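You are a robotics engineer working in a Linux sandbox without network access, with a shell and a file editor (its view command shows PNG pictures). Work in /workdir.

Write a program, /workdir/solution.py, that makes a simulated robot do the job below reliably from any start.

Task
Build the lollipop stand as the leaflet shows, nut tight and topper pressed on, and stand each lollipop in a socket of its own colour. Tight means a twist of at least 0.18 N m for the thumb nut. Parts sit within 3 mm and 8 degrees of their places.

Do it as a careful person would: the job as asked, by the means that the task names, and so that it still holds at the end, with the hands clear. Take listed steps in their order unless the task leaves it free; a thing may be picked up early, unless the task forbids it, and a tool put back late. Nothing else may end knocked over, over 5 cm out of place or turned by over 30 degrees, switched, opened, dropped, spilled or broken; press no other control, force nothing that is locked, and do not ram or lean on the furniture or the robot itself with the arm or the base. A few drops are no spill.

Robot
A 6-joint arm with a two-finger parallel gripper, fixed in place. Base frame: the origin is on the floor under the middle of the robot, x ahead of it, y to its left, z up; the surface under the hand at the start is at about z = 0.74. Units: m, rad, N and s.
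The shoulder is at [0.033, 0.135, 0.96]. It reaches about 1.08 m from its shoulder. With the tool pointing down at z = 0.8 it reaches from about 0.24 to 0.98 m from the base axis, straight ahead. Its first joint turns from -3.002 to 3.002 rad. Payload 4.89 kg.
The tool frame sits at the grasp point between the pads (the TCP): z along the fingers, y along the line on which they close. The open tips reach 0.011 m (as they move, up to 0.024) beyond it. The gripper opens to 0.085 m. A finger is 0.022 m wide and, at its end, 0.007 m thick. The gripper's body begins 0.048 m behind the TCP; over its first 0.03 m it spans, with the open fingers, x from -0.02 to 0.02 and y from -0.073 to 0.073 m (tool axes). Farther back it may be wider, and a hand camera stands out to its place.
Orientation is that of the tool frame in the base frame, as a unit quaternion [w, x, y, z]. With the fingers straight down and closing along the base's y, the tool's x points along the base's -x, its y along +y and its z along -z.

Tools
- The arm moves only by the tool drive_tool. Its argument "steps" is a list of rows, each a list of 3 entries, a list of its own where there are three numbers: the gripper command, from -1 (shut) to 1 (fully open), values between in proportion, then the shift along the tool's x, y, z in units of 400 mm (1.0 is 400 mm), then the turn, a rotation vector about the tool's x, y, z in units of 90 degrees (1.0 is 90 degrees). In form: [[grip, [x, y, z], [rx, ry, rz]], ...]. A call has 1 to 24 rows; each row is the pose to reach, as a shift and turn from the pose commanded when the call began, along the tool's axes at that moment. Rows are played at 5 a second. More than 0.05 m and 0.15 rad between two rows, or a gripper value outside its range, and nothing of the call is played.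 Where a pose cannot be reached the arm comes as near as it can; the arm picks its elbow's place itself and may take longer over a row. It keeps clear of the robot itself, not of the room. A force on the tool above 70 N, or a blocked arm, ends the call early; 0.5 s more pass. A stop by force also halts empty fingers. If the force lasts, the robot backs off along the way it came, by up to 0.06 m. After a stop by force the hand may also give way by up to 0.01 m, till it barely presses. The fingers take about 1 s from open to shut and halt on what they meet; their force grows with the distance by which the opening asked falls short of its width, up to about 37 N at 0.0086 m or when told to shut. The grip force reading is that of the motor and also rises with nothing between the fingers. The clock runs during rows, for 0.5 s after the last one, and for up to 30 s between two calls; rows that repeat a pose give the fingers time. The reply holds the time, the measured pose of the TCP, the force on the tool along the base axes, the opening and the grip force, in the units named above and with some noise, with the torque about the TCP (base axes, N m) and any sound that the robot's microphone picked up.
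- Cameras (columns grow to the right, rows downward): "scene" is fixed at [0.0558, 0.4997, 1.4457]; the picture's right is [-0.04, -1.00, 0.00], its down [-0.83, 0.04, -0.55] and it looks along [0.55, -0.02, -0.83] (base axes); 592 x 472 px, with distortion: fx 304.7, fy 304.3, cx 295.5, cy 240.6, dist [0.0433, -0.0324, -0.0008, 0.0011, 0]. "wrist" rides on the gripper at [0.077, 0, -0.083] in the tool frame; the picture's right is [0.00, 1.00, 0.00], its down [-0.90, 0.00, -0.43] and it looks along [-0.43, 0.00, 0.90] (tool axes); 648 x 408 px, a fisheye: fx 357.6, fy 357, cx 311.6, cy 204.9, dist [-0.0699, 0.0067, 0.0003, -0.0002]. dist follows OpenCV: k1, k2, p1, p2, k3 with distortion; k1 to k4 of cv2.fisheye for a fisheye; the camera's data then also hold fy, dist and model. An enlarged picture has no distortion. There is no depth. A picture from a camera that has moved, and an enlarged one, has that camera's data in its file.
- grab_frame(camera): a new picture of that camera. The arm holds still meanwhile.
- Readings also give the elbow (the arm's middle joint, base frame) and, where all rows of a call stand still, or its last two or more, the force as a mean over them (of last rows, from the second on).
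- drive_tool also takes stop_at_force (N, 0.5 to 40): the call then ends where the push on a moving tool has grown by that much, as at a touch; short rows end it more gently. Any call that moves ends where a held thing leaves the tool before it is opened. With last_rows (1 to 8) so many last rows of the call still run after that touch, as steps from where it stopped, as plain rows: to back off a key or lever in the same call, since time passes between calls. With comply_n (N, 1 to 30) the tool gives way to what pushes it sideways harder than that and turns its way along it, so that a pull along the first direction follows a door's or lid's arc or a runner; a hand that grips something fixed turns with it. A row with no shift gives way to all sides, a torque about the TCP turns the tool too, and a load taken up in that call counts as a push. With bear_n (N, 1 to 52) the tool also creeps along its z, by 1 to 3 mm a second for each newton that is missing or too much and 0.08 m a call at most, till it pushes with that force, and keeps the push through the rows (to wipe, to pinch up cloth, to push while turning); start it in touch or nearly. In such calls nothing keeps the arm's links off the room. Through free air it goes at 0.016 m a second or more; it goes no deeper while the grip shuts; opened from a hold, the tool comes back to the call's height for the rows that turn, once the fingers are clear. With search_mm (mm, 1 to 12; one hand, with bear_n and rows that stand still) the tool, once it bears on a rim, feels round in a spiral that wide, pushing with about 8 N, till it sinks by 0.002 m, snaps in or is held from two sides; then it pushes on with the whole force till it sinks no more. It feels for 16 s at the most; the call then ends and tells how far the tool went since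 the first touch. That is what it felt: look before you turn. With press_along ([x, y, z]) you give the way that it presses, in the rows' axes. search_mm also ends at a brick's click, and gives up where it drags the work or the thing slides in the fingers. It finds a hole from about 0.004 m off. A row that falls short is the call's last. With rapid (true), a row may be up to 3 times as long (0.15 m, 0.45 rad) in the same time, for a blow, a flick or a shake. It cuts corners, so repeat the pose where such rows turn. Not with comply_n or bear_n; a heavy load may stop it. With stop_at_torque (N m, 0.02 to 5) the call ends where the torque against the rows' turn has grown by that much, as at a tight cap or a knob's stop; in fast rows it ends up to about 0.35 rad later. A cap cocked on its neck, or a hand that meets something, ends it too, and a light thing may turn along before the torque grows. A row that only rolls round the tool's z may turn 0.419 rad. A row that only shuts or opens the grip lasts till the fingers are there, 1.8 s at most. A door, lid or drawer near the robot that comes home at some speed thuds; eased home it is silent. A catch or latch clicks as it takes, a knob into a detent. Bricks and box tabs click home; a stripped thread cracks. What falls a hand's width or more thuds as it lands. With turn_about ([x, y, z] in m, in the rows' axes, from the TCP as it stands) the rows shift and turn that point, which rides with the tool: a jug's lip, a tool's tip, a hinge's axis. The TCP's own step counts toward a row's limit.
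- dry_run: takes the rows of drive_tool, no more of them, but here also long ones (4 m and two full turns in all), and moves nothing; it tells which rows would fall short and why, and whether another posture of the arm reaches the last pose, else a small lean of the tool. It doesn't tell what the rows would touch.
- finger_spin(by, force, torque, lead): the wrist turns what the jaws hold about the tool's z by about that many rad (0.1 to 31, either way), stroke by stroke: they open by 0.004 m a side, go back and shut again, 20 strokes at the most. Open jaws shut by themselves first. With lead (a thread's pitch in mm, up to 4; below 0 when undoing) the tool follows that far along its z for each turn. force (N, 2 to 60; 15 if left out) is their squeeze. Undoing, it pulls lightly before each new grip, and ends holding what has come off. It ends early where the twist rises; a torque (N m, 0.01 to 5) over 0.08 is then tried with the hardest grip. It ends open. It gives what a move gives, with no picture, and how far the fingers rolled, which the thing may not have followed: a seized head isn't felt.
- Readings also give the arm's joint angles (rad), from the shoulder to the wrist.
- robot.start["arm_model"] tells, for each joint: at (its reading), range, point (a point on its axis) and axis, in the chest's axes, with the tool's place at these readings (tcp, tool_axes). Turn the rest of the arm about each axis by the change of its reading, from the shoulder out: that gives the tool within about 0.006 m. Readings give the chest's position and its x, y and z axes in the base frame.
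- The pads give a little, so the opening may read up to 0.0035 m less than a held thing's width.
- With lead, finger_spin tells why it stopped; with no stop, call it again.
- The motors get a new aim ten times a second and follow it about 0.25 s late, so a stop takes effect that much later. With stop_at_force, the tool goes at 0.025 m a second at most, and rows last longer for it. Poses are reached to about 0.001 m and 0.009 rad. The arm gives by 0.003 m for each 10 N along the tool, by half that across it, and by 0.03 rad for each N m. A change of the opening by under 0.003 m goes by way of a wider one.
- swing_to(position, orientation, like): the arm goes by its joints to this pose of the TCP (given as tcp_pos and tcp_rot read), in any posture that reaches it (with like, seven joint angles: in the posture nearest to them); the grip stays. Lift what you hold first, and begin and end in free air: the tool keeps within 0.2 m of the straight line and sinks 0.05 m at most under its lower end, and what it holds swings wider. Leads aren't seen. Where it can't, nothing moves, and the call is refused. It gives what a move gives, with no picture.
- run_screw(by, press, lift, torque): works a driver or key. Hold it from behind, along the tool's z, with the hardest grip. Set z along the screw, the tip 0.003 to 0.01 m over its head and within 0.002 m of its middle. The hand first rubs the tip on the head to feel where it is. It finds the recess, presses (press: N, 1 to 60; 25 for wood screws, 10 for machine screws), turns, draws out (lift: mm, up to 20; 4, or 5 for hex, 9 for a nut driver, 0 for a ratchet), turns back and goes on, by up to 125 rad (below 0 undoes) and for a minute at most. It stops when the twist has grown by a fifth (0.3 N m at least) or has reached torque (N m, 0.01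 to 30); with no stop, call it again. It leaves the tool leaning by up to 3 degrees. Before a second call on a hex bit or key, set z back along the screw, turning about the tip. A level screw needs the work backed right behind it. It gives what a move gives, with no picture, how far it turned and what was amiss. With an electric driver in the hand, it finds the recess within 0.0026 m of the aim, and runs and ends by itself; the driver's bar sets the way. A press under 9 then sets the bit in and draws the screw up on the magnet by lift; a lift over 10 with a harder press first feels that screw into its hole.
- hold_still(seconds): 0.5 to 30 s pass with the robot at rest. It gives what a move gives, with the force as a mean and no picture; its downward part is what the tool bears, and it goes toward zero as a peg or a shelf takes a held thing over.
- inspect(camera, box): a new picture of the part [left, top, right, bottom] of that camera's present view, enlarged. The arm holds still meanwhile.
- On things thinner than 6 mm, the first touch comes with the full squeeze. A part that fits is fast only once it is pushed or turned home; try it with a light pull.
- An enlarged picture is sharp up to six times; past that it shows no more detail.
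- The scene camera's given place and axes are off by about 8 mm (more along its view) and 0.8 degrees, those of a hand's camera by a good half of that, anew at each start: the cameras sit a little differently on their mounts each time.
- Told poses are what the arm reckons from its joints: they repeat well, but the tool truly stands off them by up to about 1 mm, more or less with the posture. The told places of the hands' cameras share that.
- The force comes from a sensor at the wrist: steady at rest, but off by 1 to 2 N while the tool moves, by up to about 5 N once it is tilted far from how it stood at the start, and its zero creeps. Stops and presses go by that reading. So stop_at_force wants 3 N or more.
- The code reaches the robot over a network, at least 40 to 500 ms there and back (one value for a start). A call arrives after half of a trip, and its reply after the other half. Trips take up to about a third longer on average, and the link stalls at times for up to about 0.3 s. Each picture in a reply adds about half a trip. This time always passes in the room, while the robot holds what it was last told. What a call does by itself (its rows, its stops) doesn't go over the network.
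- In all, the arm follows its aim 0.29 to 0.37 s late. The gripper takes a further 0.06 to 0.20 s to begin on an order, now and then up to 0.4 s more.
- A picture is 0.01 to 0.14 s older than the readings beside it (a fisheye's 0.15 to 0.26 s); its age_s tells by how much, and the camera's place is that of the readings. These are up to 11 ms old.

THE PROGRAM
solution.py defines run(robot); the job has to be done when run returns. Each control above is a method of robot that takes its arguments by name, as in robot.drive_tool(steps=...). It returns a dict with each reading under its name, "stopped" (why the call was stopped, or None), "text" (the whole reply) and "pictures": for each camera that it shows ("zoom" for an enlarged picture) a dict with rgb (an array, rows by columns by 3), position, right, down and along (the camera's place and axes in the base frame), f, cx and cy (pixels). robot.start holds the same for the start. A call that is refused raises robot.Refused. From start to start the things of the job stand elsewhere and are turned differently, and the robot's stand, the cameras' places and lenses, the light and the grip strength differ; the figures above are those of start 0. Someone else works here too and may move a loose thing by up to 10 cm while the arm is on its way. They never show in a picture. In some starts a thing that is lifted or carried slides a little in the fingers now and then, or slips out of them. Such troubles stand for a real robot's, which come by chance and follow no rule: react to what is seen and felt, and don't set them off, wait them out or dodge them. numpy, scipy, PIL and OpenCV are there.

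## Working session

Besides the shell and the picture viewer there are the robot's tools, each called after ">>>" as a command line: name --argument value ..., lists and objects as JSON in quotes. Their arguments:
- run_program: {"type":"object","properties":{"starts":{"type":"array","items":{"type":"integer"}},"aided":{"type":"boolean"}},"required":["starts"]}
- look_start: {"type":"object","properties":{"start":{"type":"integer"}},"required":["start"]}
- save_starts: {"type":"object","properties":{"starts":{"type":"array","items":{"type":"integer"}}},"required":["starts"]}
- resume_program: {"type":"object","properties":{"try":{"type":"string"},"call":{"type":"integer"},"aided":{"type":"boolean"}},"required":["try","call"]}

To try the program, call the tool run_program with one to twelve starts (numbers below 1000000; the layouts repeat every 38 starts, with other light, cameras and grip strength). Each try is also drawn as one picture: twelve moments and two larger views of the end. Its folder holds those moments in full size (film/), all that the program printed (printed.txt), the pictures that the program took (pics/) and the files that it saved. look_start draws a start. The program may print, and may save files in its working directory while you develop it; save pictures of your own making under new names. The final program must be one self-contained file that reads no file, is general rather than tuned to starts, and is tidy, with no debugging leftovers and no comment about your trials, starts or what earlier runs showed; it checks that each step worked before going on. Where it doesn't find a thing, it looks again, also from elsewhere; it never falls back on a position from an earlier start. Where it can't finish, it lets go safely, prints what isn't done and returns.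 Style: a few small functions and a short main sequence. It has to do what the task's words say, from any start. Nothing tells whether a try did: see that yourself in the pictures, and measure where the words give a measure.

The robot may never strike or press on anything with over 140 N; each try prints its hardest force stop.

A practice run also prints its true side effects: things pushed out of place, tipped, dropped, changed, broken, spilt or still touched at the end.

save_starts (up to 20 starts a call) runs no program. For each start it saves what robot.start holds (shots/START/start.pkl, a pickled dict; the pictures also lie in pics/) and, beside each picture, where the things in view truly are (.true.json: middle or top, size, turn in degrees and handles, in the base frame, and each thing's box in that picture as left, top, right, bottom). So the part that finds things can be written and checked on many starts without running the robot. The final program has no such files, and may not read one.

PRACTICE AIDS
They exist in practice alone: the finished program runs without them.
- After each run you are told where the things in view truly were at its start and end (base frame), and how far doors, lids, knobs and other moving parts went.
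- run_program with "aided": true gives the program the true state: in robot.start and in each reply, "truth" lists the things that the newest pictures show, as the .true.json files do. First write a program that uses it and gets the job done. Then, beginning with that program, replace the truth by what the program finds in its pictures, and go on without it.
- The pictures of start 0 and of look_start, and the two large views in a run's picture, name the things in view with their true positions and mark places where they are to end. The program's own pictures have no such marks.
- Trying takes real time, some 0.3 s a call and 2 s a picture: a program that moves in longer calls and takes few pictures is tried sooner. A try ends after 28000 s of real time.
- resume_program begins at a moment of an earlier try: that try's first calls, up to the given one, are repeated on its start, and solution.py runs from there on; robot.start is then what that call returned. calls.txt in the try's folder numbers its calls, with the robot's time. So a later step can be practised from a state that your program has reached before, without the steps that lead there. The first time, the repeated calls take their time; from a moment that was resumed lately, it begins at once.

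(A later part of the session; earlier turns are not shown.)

```bash
cd /workdir; cat dev/src/55_scene.py dev/src/50_arm.py
```

```text
# ---------------------------------------------------------------- what is where

SURE = 0.75  # a sighting with a lower score gives way to a better one


class Scene:
    """The fixtures, the stand with all that is on it, and the loose parts."""

    def __init__(self, views, foot):
        self.rack, self.tray, self.leaflet, self.wall = find_fixtures(views)
        self.foot, self.stand, self.loose, self.doubts, self.failed_grips = foot, [foot], [], [], []
        self.bare, self.floor = bare_places(views), Relief([self.rack.pieces[0].points, self.tray.pieces[0].points])
        self.discover(views)

    def things(self, but=None):
        return [thing for thing in [self.rack, self.tray, self.leaflet, self.wall] + self.stand + self.loose
                if thing is not but]

    @property
    def tiers(self):
        return [thing for thing in self.stand if thing.kind.sockets]

    def stand_before(self, kind):
        """The stand as it may be by the time that a part of this kind has its turn."""
        stand = [Thing(part, shifted(self.foot.pose, height * UP)) for part, height in STACK.items()
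                 if height < STACK.get(kind, 1)]
        sockets = free_sockets([], stand) if kind.is_lollipop else {}
        return stand + [Thing(lollipop, spot.pose) for lollipop, spots in sockets.items() for spot in spots]

    def loose_parts(self, kind):
        return [thing for thing in self.loose if thing.kind is kind]

    def missing(self, kind):
        """How many parts of a kind are in no place that is known for sure."""
        return kind.count - sum(thing.kind is kind and thing.score > SURE for thing in self.stand + self.loose)

    def relief(self):
        """For crossing the table: it also clears loose parts that have been moved unseen."""
        return Relief(solids_of(self.things(but=self.wall)), TABLE + 0.07)

    def unhidden(self, view, thing):
        """The view without what may stand in front of a thing."""
        others = solids_of(other for other in self.things(but=self.wall) if other is not thing)
        return view.behind(points for points in others if points[:, 2].max() > thing.middle[2]
                           and 0 < view.depth(points.mean(0)) < view.depth(thing.middle))

    def sightings(self, view, kind):
        """The parts of a kind that a view seems to show, within reach and not at too low an angle."""
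        for pose in guesses_in(view, kind, self.rack):
            middle = along(pose, kind.middle)
            if 0.25 < apart(middle, SHOULDER) < 1.15 and angle_between(place_of(view.camera) - middle, UP) < 1.15:
                thing = refit(Thing(kind, pose), [view], 0.005 + kind.radius / 10, self.floor)
                if thing.score > 0.5:
                    yield thing

    def discover(self, views):
        """Look for the parts whose places are not known for sure."""
        counts = {kind: self.missing(kind) for kind in LOOSE}
        unsure = [thing for thing in self.loose if thing.score <= SURE]
        self.loose = [thing for thing in self.loose if thing.score > SURE]
        views = [view.behind(solids_of(self.stand + self.loose + [self.leaflet])) for view in views]
        found = [thing for view in views for kind in LOOSE if counts[kind] > 0 for thing in self.sightings(view, kind)
                 if not any(overlap(thing, other) for other in self.loose)]
        for thing in found:
            thing.score -= 0.12 * self.doubted(thing)
        for thing in likeliest(unsure + [thing for thing in found if thing.score > 0.3], counts):
            if thing not in unsure and (again := refit(thing, views, 0.006, self.floor)).score > 0.5:
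                thing.pose = again.pose
            self.loose.append(thing)

    def observe(self, view):
        """Bring the loose parts up to date with a view."""
        for thing in list(self.loose):
            if view.shows(thing.middle) and (clear := self.unhidden(view, thing)).shows(thing.middle):
                seen = refit(thing, [clear], 0.006, self.floor) if view.depth(thing.middle) < 0.3 else None
                if seen and seen.score > 0.7:
                    thing.pose, thing.score = seen.pose, max(thing.score, seen.score)
                elif is_gone(thing, clear):
                    self.loose.remove(thing)
        self.discover([view])

    def confirm(self, thing, view):
        """Make sure of a thing from close by: it may have been moved, or lie otherwise than it seemed."""
        clear = self.unhidden(view, thing)
        seen = refit(thing, [clear], 0.008, self.floor)
        for other in self.sightings(clear, thing.kind):
            if other.score > seen.score + 0.06 and overlap(other, thing):
                seen = other
        if seen.score > (0.5 if seen.in_socket else max(0.72 - 0.06 * self.doubted(thing), 0.5)):
            thing.pose, thing.score = seen.pose, 1
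        else:
            self.loose.remove(thing)
            self.doubts.append(thing)
        self.observe(view)
        if thing not in self.loose:
            raise NotThere(f"the {thing.kind.name} is not where it was")

    def doubted(self, thing):
        return sum(doubt.kind is thing.kind and overlap(thing, doubt) for doubt in self.doubts)

    def shape_among(self, things, pose):
        """The shape of these things in a pose's frame, with all else that may hide them."""
        return [Piece(piece.colour if thing in things else None, apply(inv(pose), piece.points))
                for thing in dict.fromkeys(things + self.stand + self.loose) for piece in thing.pieces]

    def fit_stand(self, views, guess, reach):
        """Move the stand as a whole to where the views show it, if they do."""
        shape = [Piece(None if thing.kind.is_lollipop else piece.colour, apply(inv(self.foot.pose), piece.points))
                 for thing in self.stand for piece in thing.pieces]
        pose, score = fit(shape, guess, views, (0.005, 0.005, 0.0005, 1e-6, 1e-6, 0.05), reach)
        if score > 0.5:
            change = pose @ inv(self.foot.pose)
            for thing in self.stand:
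                thing.pose = change @ thing.pose
        return score > 0.5

    def find_stand(self, views):
        """Find the stand, wherever it has been pushed, and how its tiers are turned."""
        tiers = self.tiers
        for tier in tiers:
            tier.pose = frame(along(self.foot.pose, STACK[tier.kind]), tier.pose[:3, :3])
        if not self.fit_stand(views, self.foot.pose, 0.005):
            shifts = 0.008 * np.array(list(product(range(-15, 16), range(-15, 16), [0])))
            yaws = np.radians(np.arange(-90, 90, 8) if tiers else [0])
            guesses = np.concatenate([shifted(pose, shifts) for pose in spun(self.foot.pose, yaws)])
            shape = self.shape_among(tiers or [self.foot], self.foot.pose)
            match = sum(colour_match(view, guesses, shape) for view in views)
            if not self.fit_stand(views, guesses[match.argmax()], 0.015):
                raise Trouble("the stand is not in sight")
        for tier in tiers:
            self.fit_part(tier, views, 0.008)

    def fit_part(self, thing, views, reach):
        """Refine the pose of a part of the stand, or of the rack, if the views show it."""
        play = (0.002, 0.002, 0.001, 0.003, 0.003, 0.06)
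        pose, score = fit(self.shape_among([thing], thing.pose), thing.pose, views, play, reach)
        if score > 0.45:
            thing.pose = pose
        return score > 0.45

    def fit_host(self, host, view):
        """Refine the pose of what a part is to go on or in."""
        if host is self.foot and self.fit_stand([view], host.pose, 0.005):
            self.fit_part(host, [view], 0.003)
        elif host is self.foot or not self.fit_part(host, [view], 0.005):
            raise Trouble(f"the {host.kind.name} is not where it was")

    def shows(self, thing, views):
        """Whether the views show a part in its place on the stand. A lollipop may lean in its socket."""
        shape = [piece._replace(colour=None) if piece.colour == "grey" else piece
                 for piece in self.shape_among([thing], thing.pose)]
        lean, reach, enough = (0.05, 0.007, 0.25) if thing.kind.is_lollipop else (0.01, 0.004, 0.45)
        return fit(shape, thing.pose, views, (0.001, 0.001, 0.001, lean, lean, 0.05), reach)[1] > enough

    def halts(self, kind, relief):
        """Free spots where a part may be left for a while: upright, in the rack or on the table, or lying."""
        free = self.bare[(relief.rise(self.bare[:, None], max(0.07, kind.radius + 0.02)) < 0.001)
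                         & (apart(self.bare, self.foot.middle) > 0.2 + kind.radius)]
        places = []
        for place in free[np.argsort(abs(apart(free, SHOULDER) - 0.55) + 0.3 * apart(free, self.foot.middle))]:
            if len(places) < 3 and all(apart(place, other) > 0.1 for other in places):
                places.append(place)
        spots = [Spot(frame(place)) for place in places] if not kind.is_lollipop else [
            Spot(frame(mouth - SOCKET_DEPTH * UP), self.rack, SOCKET_DEPTH) for _, mouth in RACK.sockets
            if relief.rise(apply(self.rack.pose, mouth), 0.016) < 0.002]
        lying = [rest for rest in kind.rests if on_its_side(rest[0])] + [(np.pi / 2, 0.0255)] * (kind is TOPPER)
        for place, (tilt, height), yaw in product(places, lying, (-1.5, 0, 1.5)):
            axes = turn((bearing(place - SHOULDER) + yaw) * UP) @ turn([0, tilt, 0])
            middle = place + height * UP + 0.02 * axes[:, 2] * [1, 1, 0]
            spots.append(Spot(frame(middle, axes) @ frame(-kind.middle * UP)))
        return spots


def free_sockets(stand, tiers):
    """For each kind of lollipop, the empty sockets of its colour on these tiers."""
    free = {}
    for tier in tiers:
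        for colour, mouth in tier.kind.sockets:
            spot = Spot(frame(mouth - SOCKET_DEPTH * UP), tier, SOCKET_DEPTH)
            if all(apart(place_of(spot.pose), thing.middle) > 0.02 for thing in stand):
                free.setdefault(LOLLIPOPS[colour], []).append(spot)
    return free


def is_gone(thing, view):
    """Whether the view shows bare table or board where a thing should be."""
    ring = thing.middle + 0.75 * thing.kind.radius * heading(np.arange(12) * np.pi / 6)
    own, table, wood = (colour_at(view, colour, ring).mean() for colour in (thing.kind.colour, "table", "wood"))
    return own < 0.25 and table + wood > 0.6


def roughly_find_foot(arm):
    """Where the foot is: from the fixed camera, or else from a sweep with the hand's."""
    picture = arm.robot.start["pictures"]["scene"]
    for angle in np.array([0, 0.5, -0.5, 1, -1, 1.5, -1.5, 0]) + bearing(place_of(arm.pose)):
        for spot in round_patches(View(picture, white_balance([picture])), FOOT, TABLE + FOOT.middle):
            return spot
        arm.travel(lookout(0.6 * heading(angle) + TABLE * UP, 1.24), ALOFT)
        picture = arm.snap()
    raise Trouble("the foot is not in sight")


def find_post(arm, disc):
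    """The foot, turned as its flat post is: from an enlarged picture straight down the post."""
    arm.travel(lookout(along(disc, POST_TOP), 1.03, angle=0), ALOFT)
    guesses, play = spun(disc, np.radians(np.arange(0, 180, 20))), (0.002, 0.002, 0.0003, 1e-6, 1e-6, 0.3)
    return Thing(FOOT, *best_fit(POST_END, guesses, [arm.look(AHEAD)], play, 0.004))


def survey(arm):
    """Look the table over with shut fingers, and measure the camera's own pose on the way."""
    arm.gap = 0
    spot = roughly_find_foot(arm)
    for turned in (0, 0.15, -0.15):
        try:
            pictures, tools = [], []
            for pose in foot_poses(spot) + survey_poses(spot, turned):
                arm.travel(pose, ALOFT)
                pictures.append(arm.snap())
                tools.append(arm.pose)
            arm.balance = white_balance(pictures)
            views = [View(picture, arm.balance) for picture in pictures]
            tips = [apply(tool, SHUT_TIPS)[0] for tool in tools]
            spot = next((place_of(disc) for disc in map(find_foot, views[::-1]) if disc is not None), spot)
            arm.fix, disc = calibrate(views[:5], tips, find_fingertips(views, views[0].project(tips[0])))
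            if (foot := find_post(arm, disc)).score <= SURE:
                raise Trouble("the post is not in sight")
            return Scene([view.moved(arm.fix).behind(hand_solids(tool, 0)) for view, tool in zip(views, tools)], foot)
        except Trouble as trouble:
            failure = trouble
    raise failure


# ---------------------------------------------------------------- the robot

WIDE, NEAR, AHEAD = [106, 0, 518, 230], [150, 70, 474, 270], [250, 0, 374, 100]  # parts of the wrist camera's view
SHUT_TIPS = np.array([0.011, 0, 0.0195])


class Arm:
    """The robot with its last readings, the pose last asked of it, and its camera's corrections."""

    def __init__(self, robot):
        self.robot, self.sounds = robot, ""
        self.read(robot.start)
        self.aim, self.readings, self.gap = self.pose, 1, FULL_GAP
        self.fix, self.balance = np.eye(4), None
        self.held = None  # a thing with its pose in the tool's frame

    def read(self, reply):
        if "tcp_pos" in reply:
            self.pose = frame(reply["tcp_pos"], Rotation.from_quat(np.roll(reply["tcp_rot"], -1)).as_matrix())
            self.width, self.torque = reply["width"], reply["wrist_torque"][2]
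            self.sounds += reply.get("text", "").partition("heard:")[2].partition("\n")[0]
        return reply

    def call(self, control, **arguments):
        try:
            return self.read(getattr(self.robot, control)(**arguments))
        except self.robot.Refused as refusal:
            raise Trouble(str(refusal)) from refusal

    def track(self, aim):
        """Rows count from the pose last asked, which is never told: average it from the readings."""
        error = inv(aim) @ self.pose
        six = np.concatenate([place_of(error), rotvec_of(error[:3, :3])])
        lost = np.linalg.norm(six[:3]) > 0.003 or np.linalg.norm(six[3:]) > 0.03
        self.readings = 1 if lost else min(self.readings + 1, 5)
        self.aim = aim @ twist(six / self.readings)

    def drive(self, poses, **options):
        """Play rows. Returns why they were stopped, or None."""
        for first in range(0, len(poses), 20):
            chunk = np.array(line([self.aim, poses[first]])[:-1][:4] + list(poses[first:first + 20]))
            rows = [[2 * float(self.gap) / FULL_GAP - 1, (place_of(row) / 0.4).tolist(),
                     (rotvec_of(row[:3, :3]) / (np.pi / 2)).tolist()] for row in inv(self.aim) @ chunk]
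            stopped = self.call("drive_tool", steps=rows, **options)["stopped"]
            self.track(self.pose if stopped else chunk[-1])
            if stopped:
                self.readings = 0
                return stopped
        return None

    @property
    def lost_hold(self):
        return self.held is not None and self.width < self.held.kind.width / 2

    def move(self, rows):
        """Play rows that lead through free air."""
        stopped = self.drive(rows + rows[-1:])
        if self.lost_hold:
            name, self.held = self.held.kind.name, None
            raise Trouble(f"the {name} slipped out of the fingers")
        if stopped or np.linalg.norm(place_of(self.pose) - place_of(rows[-1])) > 0.01:
            raise Trouble(stopped or "the arm fell short")

    def slide(self, *poses):
        """Go straight from pose to pose."""
        self.move([row for leg in zip((self.aim,) + poses, poses) for row in line(leg)])

    @property
    def points(self):
        """Points all over the hand and what it holds."""
        held = [apply(self.held.pose, part_points(self.held.kind))] if self.held else []
        return np.concatenate([HAND_POINTS] + held)

    def travel(self, goal, relief):
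        self.move(crossing(self.aim, goal, relief, self.points))

    def set_gap(self, gap):
        self.gap = gap
        self.drive(2 * [self.aim])

    def snap(self, box=WIDE):
        return self.call("inspect", camera="wrist", box=box)["pictures"]["zoom"]

    def look(self, box=WIDE):
        return View(self.snap(box), self.balance, self.fix).behind(hand_solids(self.pose, self.width))


def lookout(target, height, roll=0.0, lean=0.0, angle=0.2):
    """A tool pose at this height from which the camera sees a point at this angle from the fingers'
    direction. The fingers lean away from the robot by `lean`."""
    z = np.sin(lean) * heading(bearing(target - SHOULDER)) - np.cos(lean) * UP
    tool = tool_pose(target * [1, 1, 0] + height * UP, z, np.float64(roll))
    for _ in range(3):
        eye, ray = apply(tool, EYE)[0], tool[:3, :3] @ [-np.sin(angle), 0, np.cos(angle)]
        tool = tool_pose(place_of(tool) + target - (eye + ray * (target[2] - eye[2]) / ray[2]), z, np.float64(roll))
    return within_reach(tool)


def survey_poses(foot, turned=0.0):
    """Tool poses whose pictures cover the table round the foot."""
    middle = bearing(foot - SHOULDER) + 0.13 + turned
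    far = min(apart(foot, SHOULDER) + 0.27, 0.83)
    rows = [(far, 1.24, 0.11, angle) for angle in (-0.6, -0.2, 0.2, 0.6)]
    rows += [(far / 2 + 0.1, 1.15, 0, angle) for angle in (0.6, 0, -0.6)]
    return [lookout(SHOULDER * [1, 1, 0] + radius * heading(middle + angle) + TABLE * UP, height, 3 * turned, lean)
            for radius, height, lean, angle in rows]


def foot_poses(foot):
    """Tool poses that show the foot from five sides."""
    return [lookout(foot, *way) for way in ((1.06, -2.2, 0.25, 0.2), (1.06, -1.1, 0, 0), (1.06, 0, -0.2, 0.25),
                                            (1.14, 1.1, 0, 0.3), (1.06, 2.2, 0.1, -0.05))]
```

```bash
cd /workdir; cat dev/src/20_vision.py dev/src/30_detect.py
```

```text
# ---------------------------------------------------------------- pictures and model fitting

TABLE_RGB = np.array([75.0, 98.0, 122.0], np.float32)
HUES = {  # hue and its tolerance (degrees), least saturation
    "table": (-123, 30, 0.055), "wood": (58, 9, 0.11), "pink": (3, 12, 0.11), "red": (25, 10, 0.22),
    "orange": (43, 8, 0.2), "yellow": (79, 12, 0.15), "green": (155, 35, 0.1), "purple": (-58, 24, 0.1)}


def white_balance(pictures):
    """Gains that give the table's blue its usual colour."""
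    rgb = np.float32([cv2.blur(picture["rgb"], (3, 3))[::4, ::4] for picture in pictures]).reshape(-1, 3)
    blueness = (rgb[:, 2] - rgb[:, 0]) / (rgb.sum(1) + 1)
    return TABLE_RGB / np.median(rgb[(blueness > min(0.06, np.percentile(blueness, 90))) & (rgb.sum(1) > 100)], 0)


class View:
    """A picture with its camera's pose, corrected by `fix`; `blind` marks what is hidden."""

    def __init__(self, picture, balance, fix=np.eye(4)):
        self.rgb = picture["rgb"].astype(np.float32) * balance
        axes = np.column_stack([picture[name] for name in ("right", "down", "along")])
        self.camera, self.f = frame(picture["position"], turn(rotvec_of(axes))) @ fix, picture["f"]
        self.middle = np.array([picture["cx"], picture["cy"]])
        self.blind = np.zeros(self.rgb.shape[:2], np.uint8)
        smooth = cv2.GaussianBlur(self.rgb, (0, 0), 0.8)
        light = smooth.mean(2)
        r, g, b = np.moveaxis(smooth / (3 * light[..., None] + 6), 2, 0)
        saturation, hue = cv2.cartToPolar(r - g, (r + g) / 2 - b, angleInDegrees=True)
        masks = {name: (abs((hue - mean + 180) % 360 - 180) < spread) & (saturation > least)
                 for name, (mean, spread, least) in HUES.items()}
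        table = masks["table"]
        self.level = np.median(light[table]) if table.mean() > 0.03 else 0.5 * np.percentile(light, 90)
        plain = (saturation < 0.1) & ~table
        masks["white"] = plain & (light > 0.9 * self.level)
        masks["grey"] = plain & (light > 0.55 * self.level)
        masks["black"] = plain & (light < 0.62 * self.level)
        masks["dark"] = plain | (light < 0.62 * self.level)  # even where it glares
        masks["metal"] = ~table & ~masks["pink"]
        self.masks = masks

    def behind(self, solids):
        """The same view with what these convex solids cover left out."""
        view = copy(self)
        view.blind = self.blind.copy()
        for points in solids:
            pixels = self.project(points.reshape(-1, 3)).clip(-9000, 9000)
            cv2.fillConvexPoly(view.blind, cv2.convexHull(pixels.round().astype(np.int32)), 1)
        return view

    def moved(self, fix):
        view = copy(self)
        view.camera = self.camera @ fix
        return view

    def depth(self, points):
        return (points - place_of(self.camera)) @ axis_of(self.camera)

    def project(self, points):
        local = (points - place_of(self.camera)) @ self.camera[:3, :3]
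        return self.f * local[..., :2] / np.maximum(local[..., 2:], 0.01) + self.middle

    def lift(self, pixels, height):
        """The points at this height that the pixels show."""
        flat = (np.asarray(pixels) - self.middle) / self.f
        rays = np.concatenate([flat, np.ones_like(flat[..., :1])], -1) @ self.camera[:3, :3].T
        eye = place_of(self.camera)
        return eye + rays * (height - eye[2]) / np.minimum(rays[..., 2:], -0.05)

    def scale(self, point):
        """Pixels for a metre at this point."""
        return self.f / max(self.depth(point), 0.01)

    def shows(self, points):
        return sample(1 - self.blind, self.project(points)) > 0.99


def sample(image, pixels):
    """The image's values at these pixels; zero outside it."""
    flat = np.asarray(pixels, np.float32).reshape(-1, 2)
    grid = np.pad(flat, ((0, -len(flat) % 256 or 256), (0, 0))).reshape(-1, 256, 2)
    values = cv2.remap(np.asarray(image, np.float32), grid, None, cv2.INTER_LINEAR)
    return values.reshape(-1, *image.shape[2:])[:len(flat)].reshape(np.shape(pixels)[:-1] + image.shape[2:])


def silhouette(view, pose, piece):
    """The corners of a convex piece's outline: in the piece's frame, and in the picture."""
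    pixels = view.project(apply(pose, piece.points))
    corners = cv2.convexHull(pixels.astype(np.float32), returnPoints=False).ravel()
    return piece.points[corners], pixels[corners]


def sides(polygon):
    """Outward normals and lengths of a convex polygon's sides."""
    steps = np.roll(polygon, -1, 0) - polygon
    return unit(steps[:, ::-1] * [1, -1]), np.linalg.norm(steps, axis=1)


def outline(view, pose, shape):
    """For each coloured piece: visible points of its outline, with their normals in the picture."""
    hulls = [silhouette(view, pose, piece) for piece in shape]
    covers = []
    for corners, polygon in hulls:
        nearness = 1 / np.maximum(view.depth(apply(pose, corners)), 0.01)
        plane = np.linalg.lstsq(np.c_[polygon, np.ones(len(polygon))], nearness, rcond=None)[0]
        normals = sides(polygon)[0]
        covers.append((normals, (normals * polygon).sum(1), plane, polygon.min(0) - 2, polygon.max(0) + 2))
    for piece, (corners, polygon), own in zip(shape, hulls, covers):
        if piece.colour is None or len(polygon) < 3:
            continue
        normals, lengths = sides(polygon)
        ends = np.cumsum(lengths)
        count = int(np.clip(ends[-1] / 4, 12, 120))
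        marks = (np.arange(count) + 0.5) * ends[-1] / count
        side = np.searchsorted(ends, marks)
        share = ((ends[side] - marks) / lengths[side])[:, None]
        points = share * corners[side] + (1 - share) * corners[(side + 1) % len(corners)]
        world = apply(pose, points)
        pixels, depth = view.project(world), view.depth(world)
        seen = sample(1 - view.blind, pixels + 3 * normals[side]) * sample(1 - view.blind, pixels) > 0.99
        for other, (walls, limits, plane, low, high) in zip(shape, covers):
            if other is not piece and (low < own[4]).all() and (high > own[3]).all():
                outside = (pixels @ walls.T - limits).max(1)
                behind = (pixels @ plane[:2] + plane[2]) * (depth - 0.0005) > 1
                seen &= outside > 0.05 if other.colour == piece.colour else (outside > 1.5) | ~behind
        if seen.any():
            yield piece.colour, points[seen], pixels[seen], normals[side][seen]


def find_edges(view, colour, pixels, normals, reach):
    """How far along each normal the colour ends, and whether a clear edge lies there."""
    offsets = np.arange(-reach - 4, reach + 4.1, 0.5)
    lines = pixels[:, None] + offsets[:, None] * normals[:, None]
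    rgb = sample(view.rgb, lines)
    change = np.zeros(lines.shape[:2])
    change[:, 2:-2] = np.linalg.norm(rgb[:, 4:] - rgb[:, :-4], axis=2) / view.level
    if colour == "hole":
        light = np.log(rgb.mean(2) + 8)
        gate = np.clip(3 * (np.roll(light, -4, 1) - np.roll(light, 4, 1)), 0, 1)
    else:
        too_dark = (rgb.mean(2) < 0.35 * view.level) & (colour in LOLLIPOPS)
        share = cv2.blur(np.maximum(sample(view.masks[colour], lines), too_dark), (5, 1))
        gate = np.roll(share, 5, 1) * (1 - 0.6 * np.roll(share, -5, 1))
    score = np.sqrt(change) * (gate + 0.03) * (1 - 0.4 * (offsets / (reach + 4)) ** 2)
    rows = np.arange(len(pixels))[:, None]
    best = score[:, 8:-8].argmax(1)[:, None] + 8
    near = best + np.arange(-3, 4)
    around = near[rows, change[rows, near].argmax(1)[:, None]] + np.arange(-3, 4)
    weights = np.maximum(change[rows, around] - 0.6 * change[rows, around].max(1, keepdims=True), 0) + 1e-9
    clear = (gate[rows, best] > 0.3) & (change[rows, best] > 0.1)
    return (weights * offsets[around]).sum(1) / weights.sum(1), clear[:, 0]


Edges = namedtuple("Edges", "view points normals marks clear")


def match_edges(view, pose, shape, reach):
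    """Pair the model's outline with the picture's edges, up to `reach` metres from it."""
    pixels_off = int(np.clip(reach * view.scale(place_of(pose)), 2, 45))
    parts = [(np.zeros((0, 3)), np.zeros((0, 2)), np.zeros(0), np.zeros(0, bool))]
    for colour, points, pixels, normals in outline(view, pose, shape):
        offsets, clear = find_edges(view, colour, pixels, normals, pixels_off)
        parts.append((points, normals, (pixels * normals).sum(1) + offsets, clear))
    return Edges(view, *map(np.concatenate, zip(*parts)))


def misses(edges, pose):
    return (edges.view.project(apply(pose, edges.points)) * edges.normals).sum(1) - edges.marks


def fit(shape, pose, views, play, reach, pivot=None):
    """Fit a shape to the pictures. `play` is the expected error of the pose: three shifts and three turns
    along its own axes or those of a pivot. Returns the pose with the share of outline that matched."""
    start = pose if pivot is None else pivot
    back, state, play = inv(start) @ pose, np.zeros(6), np.asarray(play, float)
    for stage in np.geomspace(reach, 0.001, 4):
        matches = [match_edges(view, pose, shape, stage) for view in views]
        clear = np.concatenate([edges.clear for edges in matches])
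        soft = np.concatenate([np.full(len(edges.clear), max(0.6, 0.3 * stage * edges.view.scale(place_of(pose))))
                               for edges in matches])

        def errors(six):
            moved = start @ twist(six * play) @ back
            return np.concatenate([misses(edges, moved) for edges in matches])

        for _ in range(5):
            error = errors(state)
            slope = np.stack([(errors(state + 1e-3 * step) - error) / 1e-3 for step in np.eye(6)], 1)
            weight = 0.3 * clear / (1 + (error / soft) ** 2) ** (1 if stage == reach else 2)
            state -= np.linalg.solve(slope.T @ (slope * weight[:, None]) + np.eye(6), slope.T @ (weight * error) + state)
        pose = start @ twist(state * play) @ back
    return pose, float((clear & (abs(errors(state)) < 2 * soft)).sum() / max(len(clear), 25))



# ---------------------------------------------------------------- finding things in pictures

FLAT = (0.01, 0.01, 0.0003, 0.001, 0.001, 0.2)
RESTING = (0.006, 0.006, 0.001, 0.01, 0.01, 0.15)
LEANING = (0.006, 0.006, 0.005, 0.25, 0.25, 0.15)
LYING = (0.003, 0.006, 0.006, 0.15, 0.06, 1e-6)


def ground_grid(views, height, step):
    """Points at this height, all over what the views show."""
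    rims = []
    for view in views:
        corners = view.lift(np.array(list(product(*[(0, size) for size in view.blind.shape[::-1]]))), height)
        rims.append(np.clip(corners, place_of(view.camera) - 240 * step, place_of(view.camera) + 240 * step))
    low, high = np.min(rims, (0, 1)), np.max(rims, (0, 1))
    x, y = np.meshgrid(np.arange(low[0], high[0] + step, step), np.arange(low[1], high[1] + step, step))
    return np.stack([x, y, np.full_like(x, height)], -1)


def colour_at(view, colour, points):
    return sample(view.masks[colour] * (1 - view.blind), view.project(points))


def round_patches(view, kind, height):
    """The most likely middles of round patches of a kind's colour and size."""
    grid = ground_grid([view], height, kind.radius / 5)
    rings = np.hypot(*np.mgrid[-8:9, -8:9])
    inner, outer = rings < 4.6, (rings > 5.9) & (rings < 8.1)
    kernel = inner / inner.sum() - 0.8 * outer / outer.sum()
    score = cv2.GaussianBlur(cv2.filter2D(colour_at(view, kind.colour, grid), -1, kernel), (3, 3), 0.6)
    peaks = (score > 0.3) & (score == cv2.dilate(score, np.ones((9, 9))))
    return grid[peaks][np.argsort(-score[peaks])[:kind.count + 4]]


def colour_match(view, poses, shape):
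    """For each pose: the share of points inside the pieces that show the piece's colour."""
    shares = []
    weights = np.clip(1.4 * (np.arange(24) * 0.755 % 1) - 0.2, 0, 1)[:, None]
    for piece in shape:
        if piece.colour in view.masks:
            picked = (np.arange(24) * 0.57 % 1 * len(piece.points)).astype(int)
            inside = weights * piece.points[picked] + (1 - weights) * piece.points[::-1][picked]
            inside = 0.92 * inside + 0.08 * piece.points.mean(0)
            shares.append(colour_at(view, piece.colour, apply(poses, inside)).mean(-1))
    return np.mean(shares, 0)


def on_its_side(tilt):
    return np.sin(tilt) > 0.8


def resting_poses(kind, spot, tilt):
    """Poses of a part whose middle is at or near this spot; a lying part's x points down."""
    yaws = np.radians(np.arange(0, 360, 4) if on_its_side(tilt) else np.arange(0, 180, 5) if kind.keyed else [0])
    axes = turn(yaws[:, None] * UP) @ turn([0, tilt, 0])
    steps = np.arange(-6, 7) * (0.004 if kind is LONG_SLEEVE else 0)
    offsets = np.unique(list(product(steps, steps, [0])), axis=0)
    offsets = offsets[np.argsort(apart(offsets, 0))]
    return (frame(spot + offsets[:, None], axes) @ frame(-kind.middle * UP)).reshape(-1, 4, 4)


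def refit(thing, views, reach, floor):
    """The thing as these views show it, starting from where it was thought to be. If it seems sunk
    into the floor, it lies higher up along the line of sight."""
    kind, tilt = thing.kind, tilt_of(thing.pose)
    shape = kind.shape[:-1] if thing.in_socket else kind.shape  # its stick is mostly hidden
    if on_its_side(tilt):
        plays = [LYING]
    elif kind.keyed:
        plays = [RESTING]
    else:
        plays = [LEANING] if np.sin(tilt) > 0.1 or kind.has_ball else [RESTING, LEANING]
    best = Thing(kind, thing.pose, -1)
    for play in plays:
        if best.score < 0.85:
            pose, score = fit(shape, thing.pose, views, play, reach, frame(thing.middle, thing.pose[:3, :3]))
            if score > best.score + 0.1:
                best = Thing(kind, pose, score)
    sunk = floor.rise(best.middle[None], 0) + min(kind.rests, key=lambda rest: abs(rest[0] - tilt))[1]
    ray = place_of(views[0].camera) - best.middle
    return Thing(kind, shifted(best.pose, max(sunk, 0) * ray / ray[2]), best.score)


def guesses_in(view, kind, rack):
    """Rough poses for each place where the view seems to show this kind of part."""
    for tilt, height in kind.rests:
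        for spot in round_patches(view, kind, TABLE + height):
            poses = resting_poses(kind, spot, tilt)
            match = colour_match(view, poses, kind.shape)
            if match.max() > 0.3 and view.shows(spot):
                yield poses[match.argmax()]
    for _, mouth in RACK.sockets * kind.is_lollipop:
        pose = rack.pose @ frame(mouth - SOCKET_DEPTH * UP)
        if colour_match(view, pose, kind.shape[:2]) > 0.55:
            yield pose


def overlap(a, b):
    """Whether two things would fill the same space."""
    cores = [thing.middle + np.linspace(-1, 1, 5)[:, None] * axis_of(thing.pose)
             * max(0, thing.kind.length - thing.kind.middle - thing.kind.radius) for thing in (a, b)]
    return np.linalg.norm(cores[0][:, None] - cores[1], axis=2).min() < max(a.kind.radius, b.kind.radius) + 0.006


def likeliest(things, counts):
    """The best of these sightings: one to a place, and no more of a kind than its count."""
    kept = []
    for thing in sorted(things, key=lambda thing: -thing.score):
        if not any(overlap(thing, other) for other in kept) \
                and sum(other.kind is thing.kind for other in kept) < counts[thing.kind]:
            kept.append(thing)
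    return kept


def find_rectangle(views, colour, size, yaws, grid, allowed=1):
    """The pose of the rectangle on this grid that is best filled with a colour and ringed by the table."""
    step = grid[0, 1, 0] - grid[0, 0, 0]
    inside, table = (np.max([colour_at(view, name, grid) for view in views], 0) for name in (colour, "table"))
    half = int(np.hypot(*size) / 2 / step) + 5
    cells = step * np.stack(np.meshgrid(*2 * [np.arange(-half, half + 1)], [0]), -1)[:, :, 0]
    found = []
    for yaw in yaws:
        beyond = (abs(cells @ turn(yaw * UP))[..., :2] - np.divide(size, 2)).max(-1)
        inner, outer = beyond < 0, (beyond > 0) & (beyond < 3 * step)
        score = allowed * (cv2.filter2D(inside, -1, inner / inner.sum()) + cv2.filter2D(table, -1, outer / outer.sum()))
        found.append((score.max(), yaw, grid.reshape(-1, 3)[score.argmax()]))
    score, yaw, spot = max(found, key=lambda entry: entry[0])
    if score < 1:
        raise Trouble("the rack, the tray or the leaflet is not in sight")
    return frame(spot * [1, 1, 0] + TABLE * UP, turn(yaw * UP))


def best_fit(shape, poses, views, play, reach):
    return max((fit(shape, pose, views, play, reach) for pose in poses), key=lambda entry: entry[1])


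def find_fixtures(views):
    """The rack, the tray, the leaflet that stands behind the rack, and the wall behind that."""
    grid, yaws = ground_grid(views, TABLE + 0.008, 0.006), np.radians(np.arange(0, 180, 3))
    board = find_rectangle(views, "wood", (0.218, 0.159), yaws, grid)
    rack = Thing(RACK, *best_fit(RACK.shape, spun(board, [0, np.pi]), views, FLAT, 0.008))
    views = [view.behind(solids_of([rack])) for view in views]
    board = find_rectangle(views, "wood", (0.274, 0.051), yaws, grid)
    tray = Thing(TRAY, *fit(TRAY.shape, board, views, FLAT, 0.008))
    front = rack.pose if place_of(rack.pose) @ rack.pose[:3, 1] > 0 else spun(rack.pose, np.pi)
    behind_rack = (abs(apply(inv(front), grid)[..., :2] - [0, 0.25]) < [0.4, 0.2]).all(-1)
    yaws = bearing(front[:3, 0]) + np.radians(np.arange(-20, 21, 2))
    edge = find_rectangle(views, "white", (0.436, 0.04), yaws, grid, behind_rack) @ frame([0, -0.02, 0])
    leaflet = Thing(LEAFLET, *fit(LEAFLET.shape, edge, views, FLAT, 0.03))
    return [rack, tray, leaflet, Thing(WALL, frame(place_of(leaflet.pose), front[:3, :3]))]


def bare_places(views):
    """Points with nothing but table around them, well away from its edges."""
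    grid = ground_grid(views, TABLE, 0.01)
    table = np.max([colour_at(view, "table", grid) for view in views], 0)
    inland = cv2.erode(cv2.dilate(table, np.ones((19, 19))), np.ones((39, 39)), borderValue=0)
    return grid[::3, ::3][(cv2.erode(table, np.ones((7, 7))) * inland)[::3, ::3] > 0.5]


def find_foot(view):
    """The pose of the foot's disc, or None."""
    fits = [fit([DISC], frame(spot - FOOT.middle * UP), [view], (0.02, 0.02, 0.005, 1e-6, 1e-6, 1e-6), 0.015)
            for spot in round_patches(view, FOOT, TABLE + FOOT.middle)]
    return next((pose for pose, score in fits if score > 0.5), None)


def find_fingertips(views, guess):
    """The pixel of the shut fingers' edge: their outline is the one thing that is never table."""
    solid = np.uint8(np.mean([view.masks["table"] for view in views], 0) < 0.1)
    labels = cv2.connectedComponents(cv2.morphologyEx(solid, cv2.MORPH_OPEN, np.ones((9, 9))))[1]
    fingers = labels == labels[int(guess[1]) + 60, int(guess[0])]
    top = np.argmax(fingers.sum(1) > 20)
    tips = np.array([np.flatnonzero(fingers[top + 10]).mean(), top])
    if np.linalg.norm(tips - guess) > 60:
        raise Trouble("the fingertips are not in sight")
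    return tips


def calibrate(views, tips, tips_pixel):
    """The error of the camera's given pose, and the foot's pose, from views of the foot. `tips` holds
    the place of the fingertips for each view."""
    discs = [find_foot(view) for view in views]
    if any(disc is None for disc in discs):
        raise Trouble("the foot is not in sight")
    matches = [match_edges(view, disc, [DISC], 0.002) for view, disc in zip(views, discs)]
    play = np.array([0.005] * 3 + [0.01] * 3 + [0.02, 0.02, 0.001])
    middle = np.mean([place_of(disc) for disc in discs], 0) * [1, 1, 0] + TABLE * UP

    def errors(state):
        fix, foot = twist((state * play)[:6]), frame(middle + (state * play)[6:])
        rims = [misses(edges._replace(view=edges.view.moved(fix)), foot)[edges.clear] for edges in matches]
        seen = np.mean([view.moved(fix).project(point) for view, point in zip(views, tips)], 0)
        return np.concatenate([*rims, np.tile(seen - tips_pixel, 30), state])

    state = least_squares(errors, np.zeros(9), loss="soft_l1", f_scale=0.7).x
    if np.percentile(abs(errors(state)), 85) > 1.2:
        raise Trouble("the pictures of the foot disagree")
    return twist((state * play)[:6]), frame(middle + (state * play)[6:])


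def stick_end(view, pose, expected):
    """The pixel at which a lollipop's stick ends: its grey and both of its edges run up to there.
    Where it hardly stands out from what is behind it, the end nearest to the expected one wins."""
    spine = along(pose, np.arange(0.05, -0.035, -0.0004)[:, None])
    pixels, scale = view.project(spine), view.f / view.depth(spine)
    across = unit(pixels[-1] - pixels[0])[::-1] * [1, -1] * scale[:, None]
    lines = pixels + np.multiply.outer([0, 0.0013, -0.0013, 0.0027, -0.0027, 0.0041, -0.0041], across)
    core, inner, outer, beyond = np.split(cv2.blur(sample(view.rgb, lines), (3, 1)), [1, 3, 5])

    def contrast(step):
        return np.minimum(np.linalg.norm(step, axis=-1) / (0.25 * view.level), 1)

    tint = core[0] / (core[0].sum(1, keepdims=True) + 6)
    foreign = np.linalg.norm(tint - np.median(tint[:40], 0), axis=1) > 0.05
    edged = np.minimum(contrast(outer - inner), contrast(2 * outer - inner - beyond)).mean(0)
    ended = contrast(np.roll(core[0], 2, 0) - np.roll(core[0], -2, 0))
    strayed = np.minimum(np.linalg.norm(pixels - view.project(expected), axis=1) / scale / 0.004, 1)
    return pixels[(np.cumsum(np.where(foreign, -2, edged - 0.45)) + 3 * ended - 4 * strayed).argmax()]


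def fit_held(thing, tool, view):
    """A held part as the view shows it; it may have slid, or turned between the pads."""
    kind, ball = thing.kind, thing.kind.has_ball

    def pivot(pose):
        x = unit(np.cross(tool[:3, 1], axis_of(pose)))
        return frame(along(pose, kind.grip), np.column_stack([x, np.cross(axis_of(pose), x), axis_of(pose)]))

    def swung(pose, angles):
        return pivot(pose) @ frame(np.zeros(3), turn(np.outer(angles, [0, 1, 0]))) @ inv(pivot(pose)) @ pose

    snug = (0.001, 0.0007, 0.0015, 0.06 if ball else 0.01, 0.1 if ball else 0.02, 0.05 if kind.keyed else 1e-6)
    loose = (0.006, 0.001, 0.006, 0.2 if ball else 0.02, 0.2, 0.1 if kind.keyed else 1e-6)
    best, score = fit(kind.shape, thing.pose, [view], snug, 0.006, pivot(thing.pose))
    for guess in swung(thing.pose, [0, 0.2, -0.2, 0.45, -0.45, 0.8, -0.8]):
        if score < 0.72:
            other = fit(kind.shape, guess, [view], loose, 0.012, pivot(guess))
            best, score = other if other[1] > score + 0.15 else (best, score)
    if kind.is_lollipop and axis_of(best) @ axis_of(tool) < -0.4:
        guesses = swung(best, np.linspace(-0.6, 0.6, 241))
        end = stick_end(view, best, place_of(thing.pose))
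        off = np.linalg.norm(view.project(place_of(guesses)) - end, axis=1) / view.scale(place_of(best))
        guess = guesses[np.hypot(off / 0.0005, angle_between(axis_of(guesses), axis_of(thing.pose)) / 0.1).argmin()]
        best, score = fit(kind.shape, guess, [view], snug, 0.0015, pivot(guess))
    return Thing(kind, best, score)
```

```bash
cd /workdir; cat dev/x_debug.py dev/dbg.py dev/t_nogrip.py dev/sum.sh dev/lg.sh dev/edit.py dev/build.sh; dev/lg.sh 030_start14 'pick|!!|put|\?\?' 400 | tail -50 | cut -c1-200
```

```text
# ================================================================ development only
import pickle as _pickle, time as _time, os as _os, traceback as _tb
_log = open("log.txt", "w", buffering=1)
_state = dict(n=0, calls=0, clock=0, arm=None, scene=None, im=None, view=None)
np.set_printoptions(precision=1, suppress=True, linewidth=200)


def _say(*a):
    print(f"[{_state['calls']:4d} {_state['clock']:6.1f}]", *a, file=_log)


def _wrap(owner, name):
    def deco(new):
        old = owner[name] if isinstance(owner, dict) else getattr(owner, name)
        def both(*a, **k):
            return new(old, *a, **k)
        if isinstance(owner, dict):
            owner[name] = both
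        else:
            setattr(owner, name, both)
    return deco


def _mm(v):
    return np.asarray(v) * 1000


def _lean(hold):
    a = -axis_of(hold)
    return np.degrees([np.arctan2(a[0], a[2]), np.arcsin(a[1])])


@_wrap(Arm, "call")
def _(old, self, control, **k):
    _state["arm"] = self
    _state["calls"] += 1
    if _state["clock"] > 1900:
        raise SystemError("out of time")
    r = old(self, control, **k)
    _state["clock"] = r.get("clock", _state["clock"])
    _state["truth"] = r.get("truth")
    _state.setdefault("twists", []).append(r.get("wrist_torque", [0, 0, 0])[2])
    if "out of reach" in r.get("text", ""):
        _say("  ?? SHORT", r["text"].partition("out of reach")[2].partition("\n")[0])
    if _state["calls"] == 1:
        _say(list(r))
    heard = [l for l in r.get("text", "").split("\n") if "heard" in l]
    if r.get("stopped") or heard or control == "finger_spin":
        _say("   ", control, "STOP" if r.get("stopped") else "", (r.get("stopped") or "").split(": the force on the tool changed")[0], heard or "", "F", r.get("contact_force"), "z", r.get("tcp_pos")[2], "w", r.get("width"), r["text"].split("\n")[0][:150] if control == "finger_spin" else "")
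    return r


@_wrap(Arm, "snap")
def _(old, self, *a):
    shot = old(self, *a), self.pose, self.width
    _state["n"] += 1
    _os.makedirs("shots", exist_ok=True)
    scene = _state["scene"]
    pack = lambda things: [(t.kind.name, t.pose.copy()) for t in things]
    pic = dict(shot[0], rgb=cv2.imencode(".png", shot[0]["rgb"])[1])
    _pickle.dump(dict(pic=pic, tool=shot[1], width=shot[2], fix=self.fix, balance=self.balance, truth=_state["truth"],
                      held=pack([self.held] if self.held else []), calls=_state["calls"],
                      scene=scene and dict(fixtures=pack(scene.things()[:4]), stand=pack(scene.stand), loose=pack(scene.loose), bare=scene.bare, failed=list(scene.failed_grips))),
                 open(f"shots/{_state['n']:03d}.pkl", "wb"))
    return shot[0]


@_wrap(Scene, "__init__")
def _(old, self, *a):
    old(self, *a)
    _state["scene"] = self
    _say("scene: foot", _mm(place_of(self.foot.pose)), "yaw", np.degrees(bearing(self.foot.pose[:3, 0])).round(1), round(self.foot.score, 2),
         "fixtures", [round(t.score, 2) for t in self.things()[:3]], "loose", len(self.loose),
         [(t.kind.name, round(t.score, 2)) for t in self.loose if t.score < 0.75], "fix", _mm(place_of(_state["arm"].fix)), np.degrees(rotvec_of(_state["arm"].fix[:3, :3])))


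@_wrap(Scene, "confirm")
def _(old, self, thing, view):
    before, known = thing.pose, list(self.loose)
    seen = refit(thing, [self.unhidden(view, thing)], 0.008, self.floor)
    _say(f"  #{_state['n']} confirm", thing.kind.name, f"s {seen.score:.2f} moved", _mm(seen.middle - thing.middle), f"tilt {np.degrees(tilt_of(seen.pose)):.0f}")
    old(self, thing, view)
    if np.linalg.norm(seen.middle - thing.middle) > 0.003 or abs(tilt_of(seen.pose) - tilt_of(thing.pose)) > 0.2:
        _say("  ?? RESEEN", thing.kind.name, _mm(thing.middle - seen.middle), f"tilt {np.degrees(tilt_of(thing.pose)):.0f}")


@_wrap(Scene, "observe")
def _(old, self, view):
    known = list(self.loose)
    old(self, view)
    gone, new = [t for t in known if t not in self.loose], [t for t in self.loose if t not in known]
    if gone or new:
        _say(f"  #{_state['n']} observe: gone", [(t.kind.name, _mm(t.middle).round()) for t in gone], "new", [(t.kind.name, _mm(t.middle).round(), round(t.score, 2)) for t in new])


@_wrap(Scene, "fit_host")
def _(old, self, host, view):
    before, _state["fits"] = host.pose, []
    try:
        old(self, host, view)
    finally:
        _say(f"       host {host.kind.name}", _mm(place_of(host.pose) - place_of(before)), "turn", np.degrees(rotvec_of(host.pose[:3, :3] @ before[:3, :3].T)), "s", _state["fits"])


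@_wrap(globals(), "fit")
def _(old, *a):
    r = old(*a)
    _state.setdefault("fits", []).append(round(float(r[1]), 2))
    return r


@_wrap(globals(), "measure_hold")
def _(old, arm):
    before, _state["fits"] = arm.held, []
    try:
        return old(arm)
    finally:
        h, k = arm.held, arm.held.kind
        _say(f"  #{_state['n']} hold s", _state["fits"], "grip", _mm(along(h.pose, k.grip)), "lean", _lean(h.pose), "tip moved", _mm(place_of(h.pose) - place_of(before.pose)), f"w {arm.width * 1000:.1f}")
        if np.linalg.norm(place_of(h.pose) - place_of(before.pose)) > 0.004:
            _say("  ?? HOLD CHANGED", k.name, _mm(place_of(h.pose) - place_of(before.pose)), f"#{_state['n']}")


@_wrap(globals(), "grasp")
def _(old, arm, scene, thing, grip):
    _say("   grasp", "BY STICK" * (grip.kind is not thing.kind), f"cost {grip.cost:.1f} gap {grip.gap * 1000:.0f} lean", _lean(inv(grip.tool) @ thing.pose).round(), f"tool tilt {180 - np.degrees(tilt_of(grip.tool)):.0f}")
    return old(arm, scene, thing, grip)


@_wrap(globals(), "pick")
def _(old, arm, scene, thing, goals):
    _say("PICK", thing.kind.name, _mm(thing.middle).round(), f"tilt {np.degrees(tilt_of(thing.pose)):.0f}", "goals", len(goals))
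    return old(arm, scene, thing, goals)


@_wrap(globals(), "lower")
def _(old, arm, spot, tool):
    r = old(arm, spot, tool)
    _say("   lower on" if r else "  ?? MISSED", spot.host.kind.name if spot.host else "table", f"short {(arm.pose[2, 3] - tool[2, 3]) * 1000:.1f} raised {((tool @ arm.held.pose)[2, 3] - spot.pose[2, 3]) * 1000:.1f}", "side", _mm(place_of(arm.pose) - place_of(tool))[:2], arm.held.kind.name)
    return r


@_wrap(Scene, "shows")
def _(old, self, thing, views):
    _state["fits"] = []
    r = old(self, thing, views)
    if len(views) == 1 or _state["fits"][-1] < 0.7:
        _say(f"  #{_state['n']} shows", thing.kind.name, r, _state["fits"])
    return r


@_wrap(globals(), "runs_into_socket")
def _(old, arm, spot):
    r = old(arm, spot)
    _say(f"  #{_state['n']}", "in socket" if r else "?? NOT IN SOCKET", spot.host.kind.name)
    return r


@_wrap(globals(), "twist_home")
def _(old, *a):
    _state["twists"] = []
    r = old(*a)
    _say("   twist", r, _state["twists"])
    return r


@_wrap(Scene, "find_stand")
def _(old, self, views):
    _state["fits"], before = [], [(t, t.pose) for t in self.stand if t.kind.keyed]
    try:
        old(self, views)
    finally:
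        _say(f"  #{_state['n']} find_stand", _state["fits"][:4], [(_mm(place_of(t.pose) - place_of(p)), np.degrees(rotvec_of(t.pose[:3, :3] @ p[:3, :3].T))[2].round(1).item()) for t, p in before])


@_wrap(globals(), "find_post")
def _(old, arm, disc):
    r = old(arm, disc)
    _say(f"  #{_state['n']} post s {r.score:.2f}", _mm(place_of(r.pose) - place_of(disc)), "turned", ((np.degrees(bearing(r.pose[:3, 0]) - bearing(disc[:3, 0])) + 90) % 180 - 90).round(1))
    return r


@_wrap(globals(), "tighten")
def _(old, arm, scene):
    old(arm, scene)
    _say("   nut at", _mm(place_of(scene.stand[-1].pose) - place_of(scene.foot.pose)), _state["fits"][-2:])


@_wrap(globals(), "move_part")
def _(old, arm, scene, thing, goals):
    r = old(arm, scene, thing, goals)
    _say(f"  #{_state['n']} left", thing.kind.name, "at goal" if r else "at halt")
    return r


def _trouble(self, *a):
    Exception.__init__(self, *a)
    _say("!! TROUBLE", *a)


Trouble.__init__ = _trouble


@_wrap(globals(), "run")
def _(old, robot):
    t = _time.time()
    try:
        old(robot)
    except Exception:
        _say(_tb.format_exc())
        print("CRASH")
    _say(f"END real {_time.time() - t:.0f}s cpu {_time.process_time():.0f}s pictures {_state['n']} MB {__import__('resource').getrusage(0).ru_maxrss >> 10}")
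from devlib import *
exec(load_src('60'))
np.set_printoptions(precision=1,suppress=True,linewidth=200)
KINDS={k.name:k for k in LOOSE+[FOOT,RACK,TRAY,LEAFLET,WALL]}
def un(l): return [Thing(KINDS[n],p) for n,p in l]
class FakeArm(Arm):
    def __init__(s,d):
        s.pose=s.aim=d['tool']; s.width=d['width']; s.fix=d['fix']; s.balance=d['balance']; s.held=(un(d['held']) or [None])[0]
def load(run,n,later=None):
    d=pickle.load(open(glob.glob(f'/workdir/runs/{run}/shots/{n:03d}.pkl')[0],'rb'))
    d['pic']['rgb']=cv2.imdecode(d['pic']['rgb'],1)
    e=d if later is None else pickle.load(open(glob.glob(f'/workdir/runs/{run}/shots/{later:03d}.pkl')[0],'rb'))
    if later: d.update(fix=e['fix'],balance=e['balance'])
    arm=FakeArm(d); sc=None
    if e['scene']:
        sc=Scene.__new__(Scene); sc.rack,sc.tray,sc.leaflet,sc.wall=un(e['scene']['fixtures']); sc.stand=un(e['scene']['stand']); sc.foot=sc.stand[0]; sc.loose=un(e['scene']['loose']); sc.bare=e['scene']['bare']; sc.doubts=[]; sc.floor=Relief([sc.rack.pieces[0].points, sc.tray.pieces[0].points]); sc.failed_grips=[]
    if arm.balance is None: arm.balance=white_balance([d['pic']])
    return arm,sc,View(d['pic'],arm.balance,arm.fix).behind(hand_solids(d['tool'],d['width']))
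def draw(v,things,reach=0.002,im=None):
    if im is None:
        im=np.clip(v.rgb*(110/v.level),0,255).astype('u1')[:,:,::-1].copy()
        cv2.drawContours(im,cv2.findContours(v.blind,cv2.RETR_LIST,cv2.CHAIN_APPROX_NONE)[0],-1,(255,255,0),1)
    for t in things:
        if t.kind is WALL: continue
        e=match_edges(v,t.pose,t.kind.shape,reach); p=v.project(apply(t.pose,e.points)); m=abs(misses(e,t.pose))
        for q,c,x in zip(p,e.clear,m): cv2.circle(im,tuple((q*8).round().astype(int)),8,(0,255,0) if c and x<1.2 else (0,255,255) if c else (0,0,255),-1,cv2.LINE_AA,3)
    return im
def show(run,ns,cols=3,w=648,later=None):
    ims=[]
    for n in ns:
        arm,sc,v=load(run,n,later); th=(sc.things() if sc else [])+([Thing(arm.held.kind,arm.pose@arm.held.pose)] if arm.held else [])
        im=draw(v,th); cv2.putText(im,str(n),(5,25),0,.8,(0,0,255),2); ims.append(im)
    sheet(ims,'/workdir/tmp/a.png',cols,w)
if __name__=='__main__':
    ns=list(map(int,sys.argv[2:])); show(sys.argv[1],ns,3,648 if len(ns)<=3 else 540)
from t_surv import *
run,n,kind=sys.argv[1],int(sys.argv[2]),KINDS[sys.argv[3]]
arm,sc,v=load(run,n)
for t in sc.loose_parts(kind):
    print(t.middle*1e3,'tilt',np.degrees(tilt_of(t.pose)).round(),'r',apart(t.middle,SHOULDER).round(3),'axis vs radial',np.degrees(bearing(axis_of(t.pose))-bearing(t.middle-SHOULDER)).round())
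    ob=solids_of(sc.things(but=t)); free=pick_options(t,[]).cost; print('all',pick_options(t,ob).cost.min(),'none',free.min(),'per hold',free.min((0,2)))
    for o in sc.things(but=t):
        c=pick_options(t,solids_of([o])).cost.min()
        if c>free.min()+.5: print('  blocked by',o.kind.name,c)
    goals=[Spot(frame(STACK[kind]*UP),sc.foot,STUD_TOP-STACK[kind])] if kind in STACK else free_sockets(sc.stand,sc.tiers).get(kind,[])
    g,spots=plan_pick(sc,t,goals,arm.pose); print('route',g.cost,g.kind.width,[round(float(s.onward),1) for s in spots])
#!/bin/bash
for d in /workdir/runs/$1_*; do echo "== $(basename $d) $(grep END $d/log.txt | cut -c1-70)"; grep -E '!!|\?\?|Error' $d/log.txt | sed -e 's/ lollipop/-l/g' -e 's/  */ /g' -e 's/\[ /[/g' -e 's/\.[0-9]\] /] /' -e 's/ raised.*\]//' -e 's/TROUBLE the //' | cut -c1-100 | head -${2:-14}; grep -E 'twist (True|False)' $d/log.txt | sed -e 's/.*twist/ twist/' -e 's/0\.//g' -e 's/,//g' | awk '{printf " %s %s n=%d ...", $1,$2,NF-2; for(i=NF-9;i<=NF;i++) printf " %s",$i; print ""}'; done
#!/bin/bash
# lg.sh RUN 'from pattern' [n]
sed -n "/$2/,\$p" /workdir/runs/$1/log.txt | sed -e 's/drive_tool STOP stopped in row \([0-9]*\): the force on the tool changed.*got/STOP row \1/' -e 's/ lollipop/-l/g' -e 's/array//g' -e 's/  */ /g' -e 's/\[ /[/g' -e 's/\.[0-9]\] /] /' | cut -c1-170 | head -${3:-60}
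def sub(p,*pairs):
    p='/workdir/dev/'+('' if p.startswith('x_') else 'src/')+p; s=open(p).read()
    for a,b in pairs:
        assert s.count(a)>=1,(p,a)
        s=s.replace(a,b)
    open(p,'w').write(s)
def cut(p,start,end,new):
    p='/workdir/dev/'+('' if p.startswith('x_') else 'src/')+p; s=open(p).read(); a=s.index(start); b=s.index(end,a+1) if end else len(s)
    open(p,'w').write(s[:a]+new+s[b:])
#!/bin/bash
# usage: build.sh [extra files appended]  -> /workdir/solution.py
cd /workdir; cat dev/src/*.py "$@" > solution.py; python3 -m py_compile solution.py && wc -l solution.py
```

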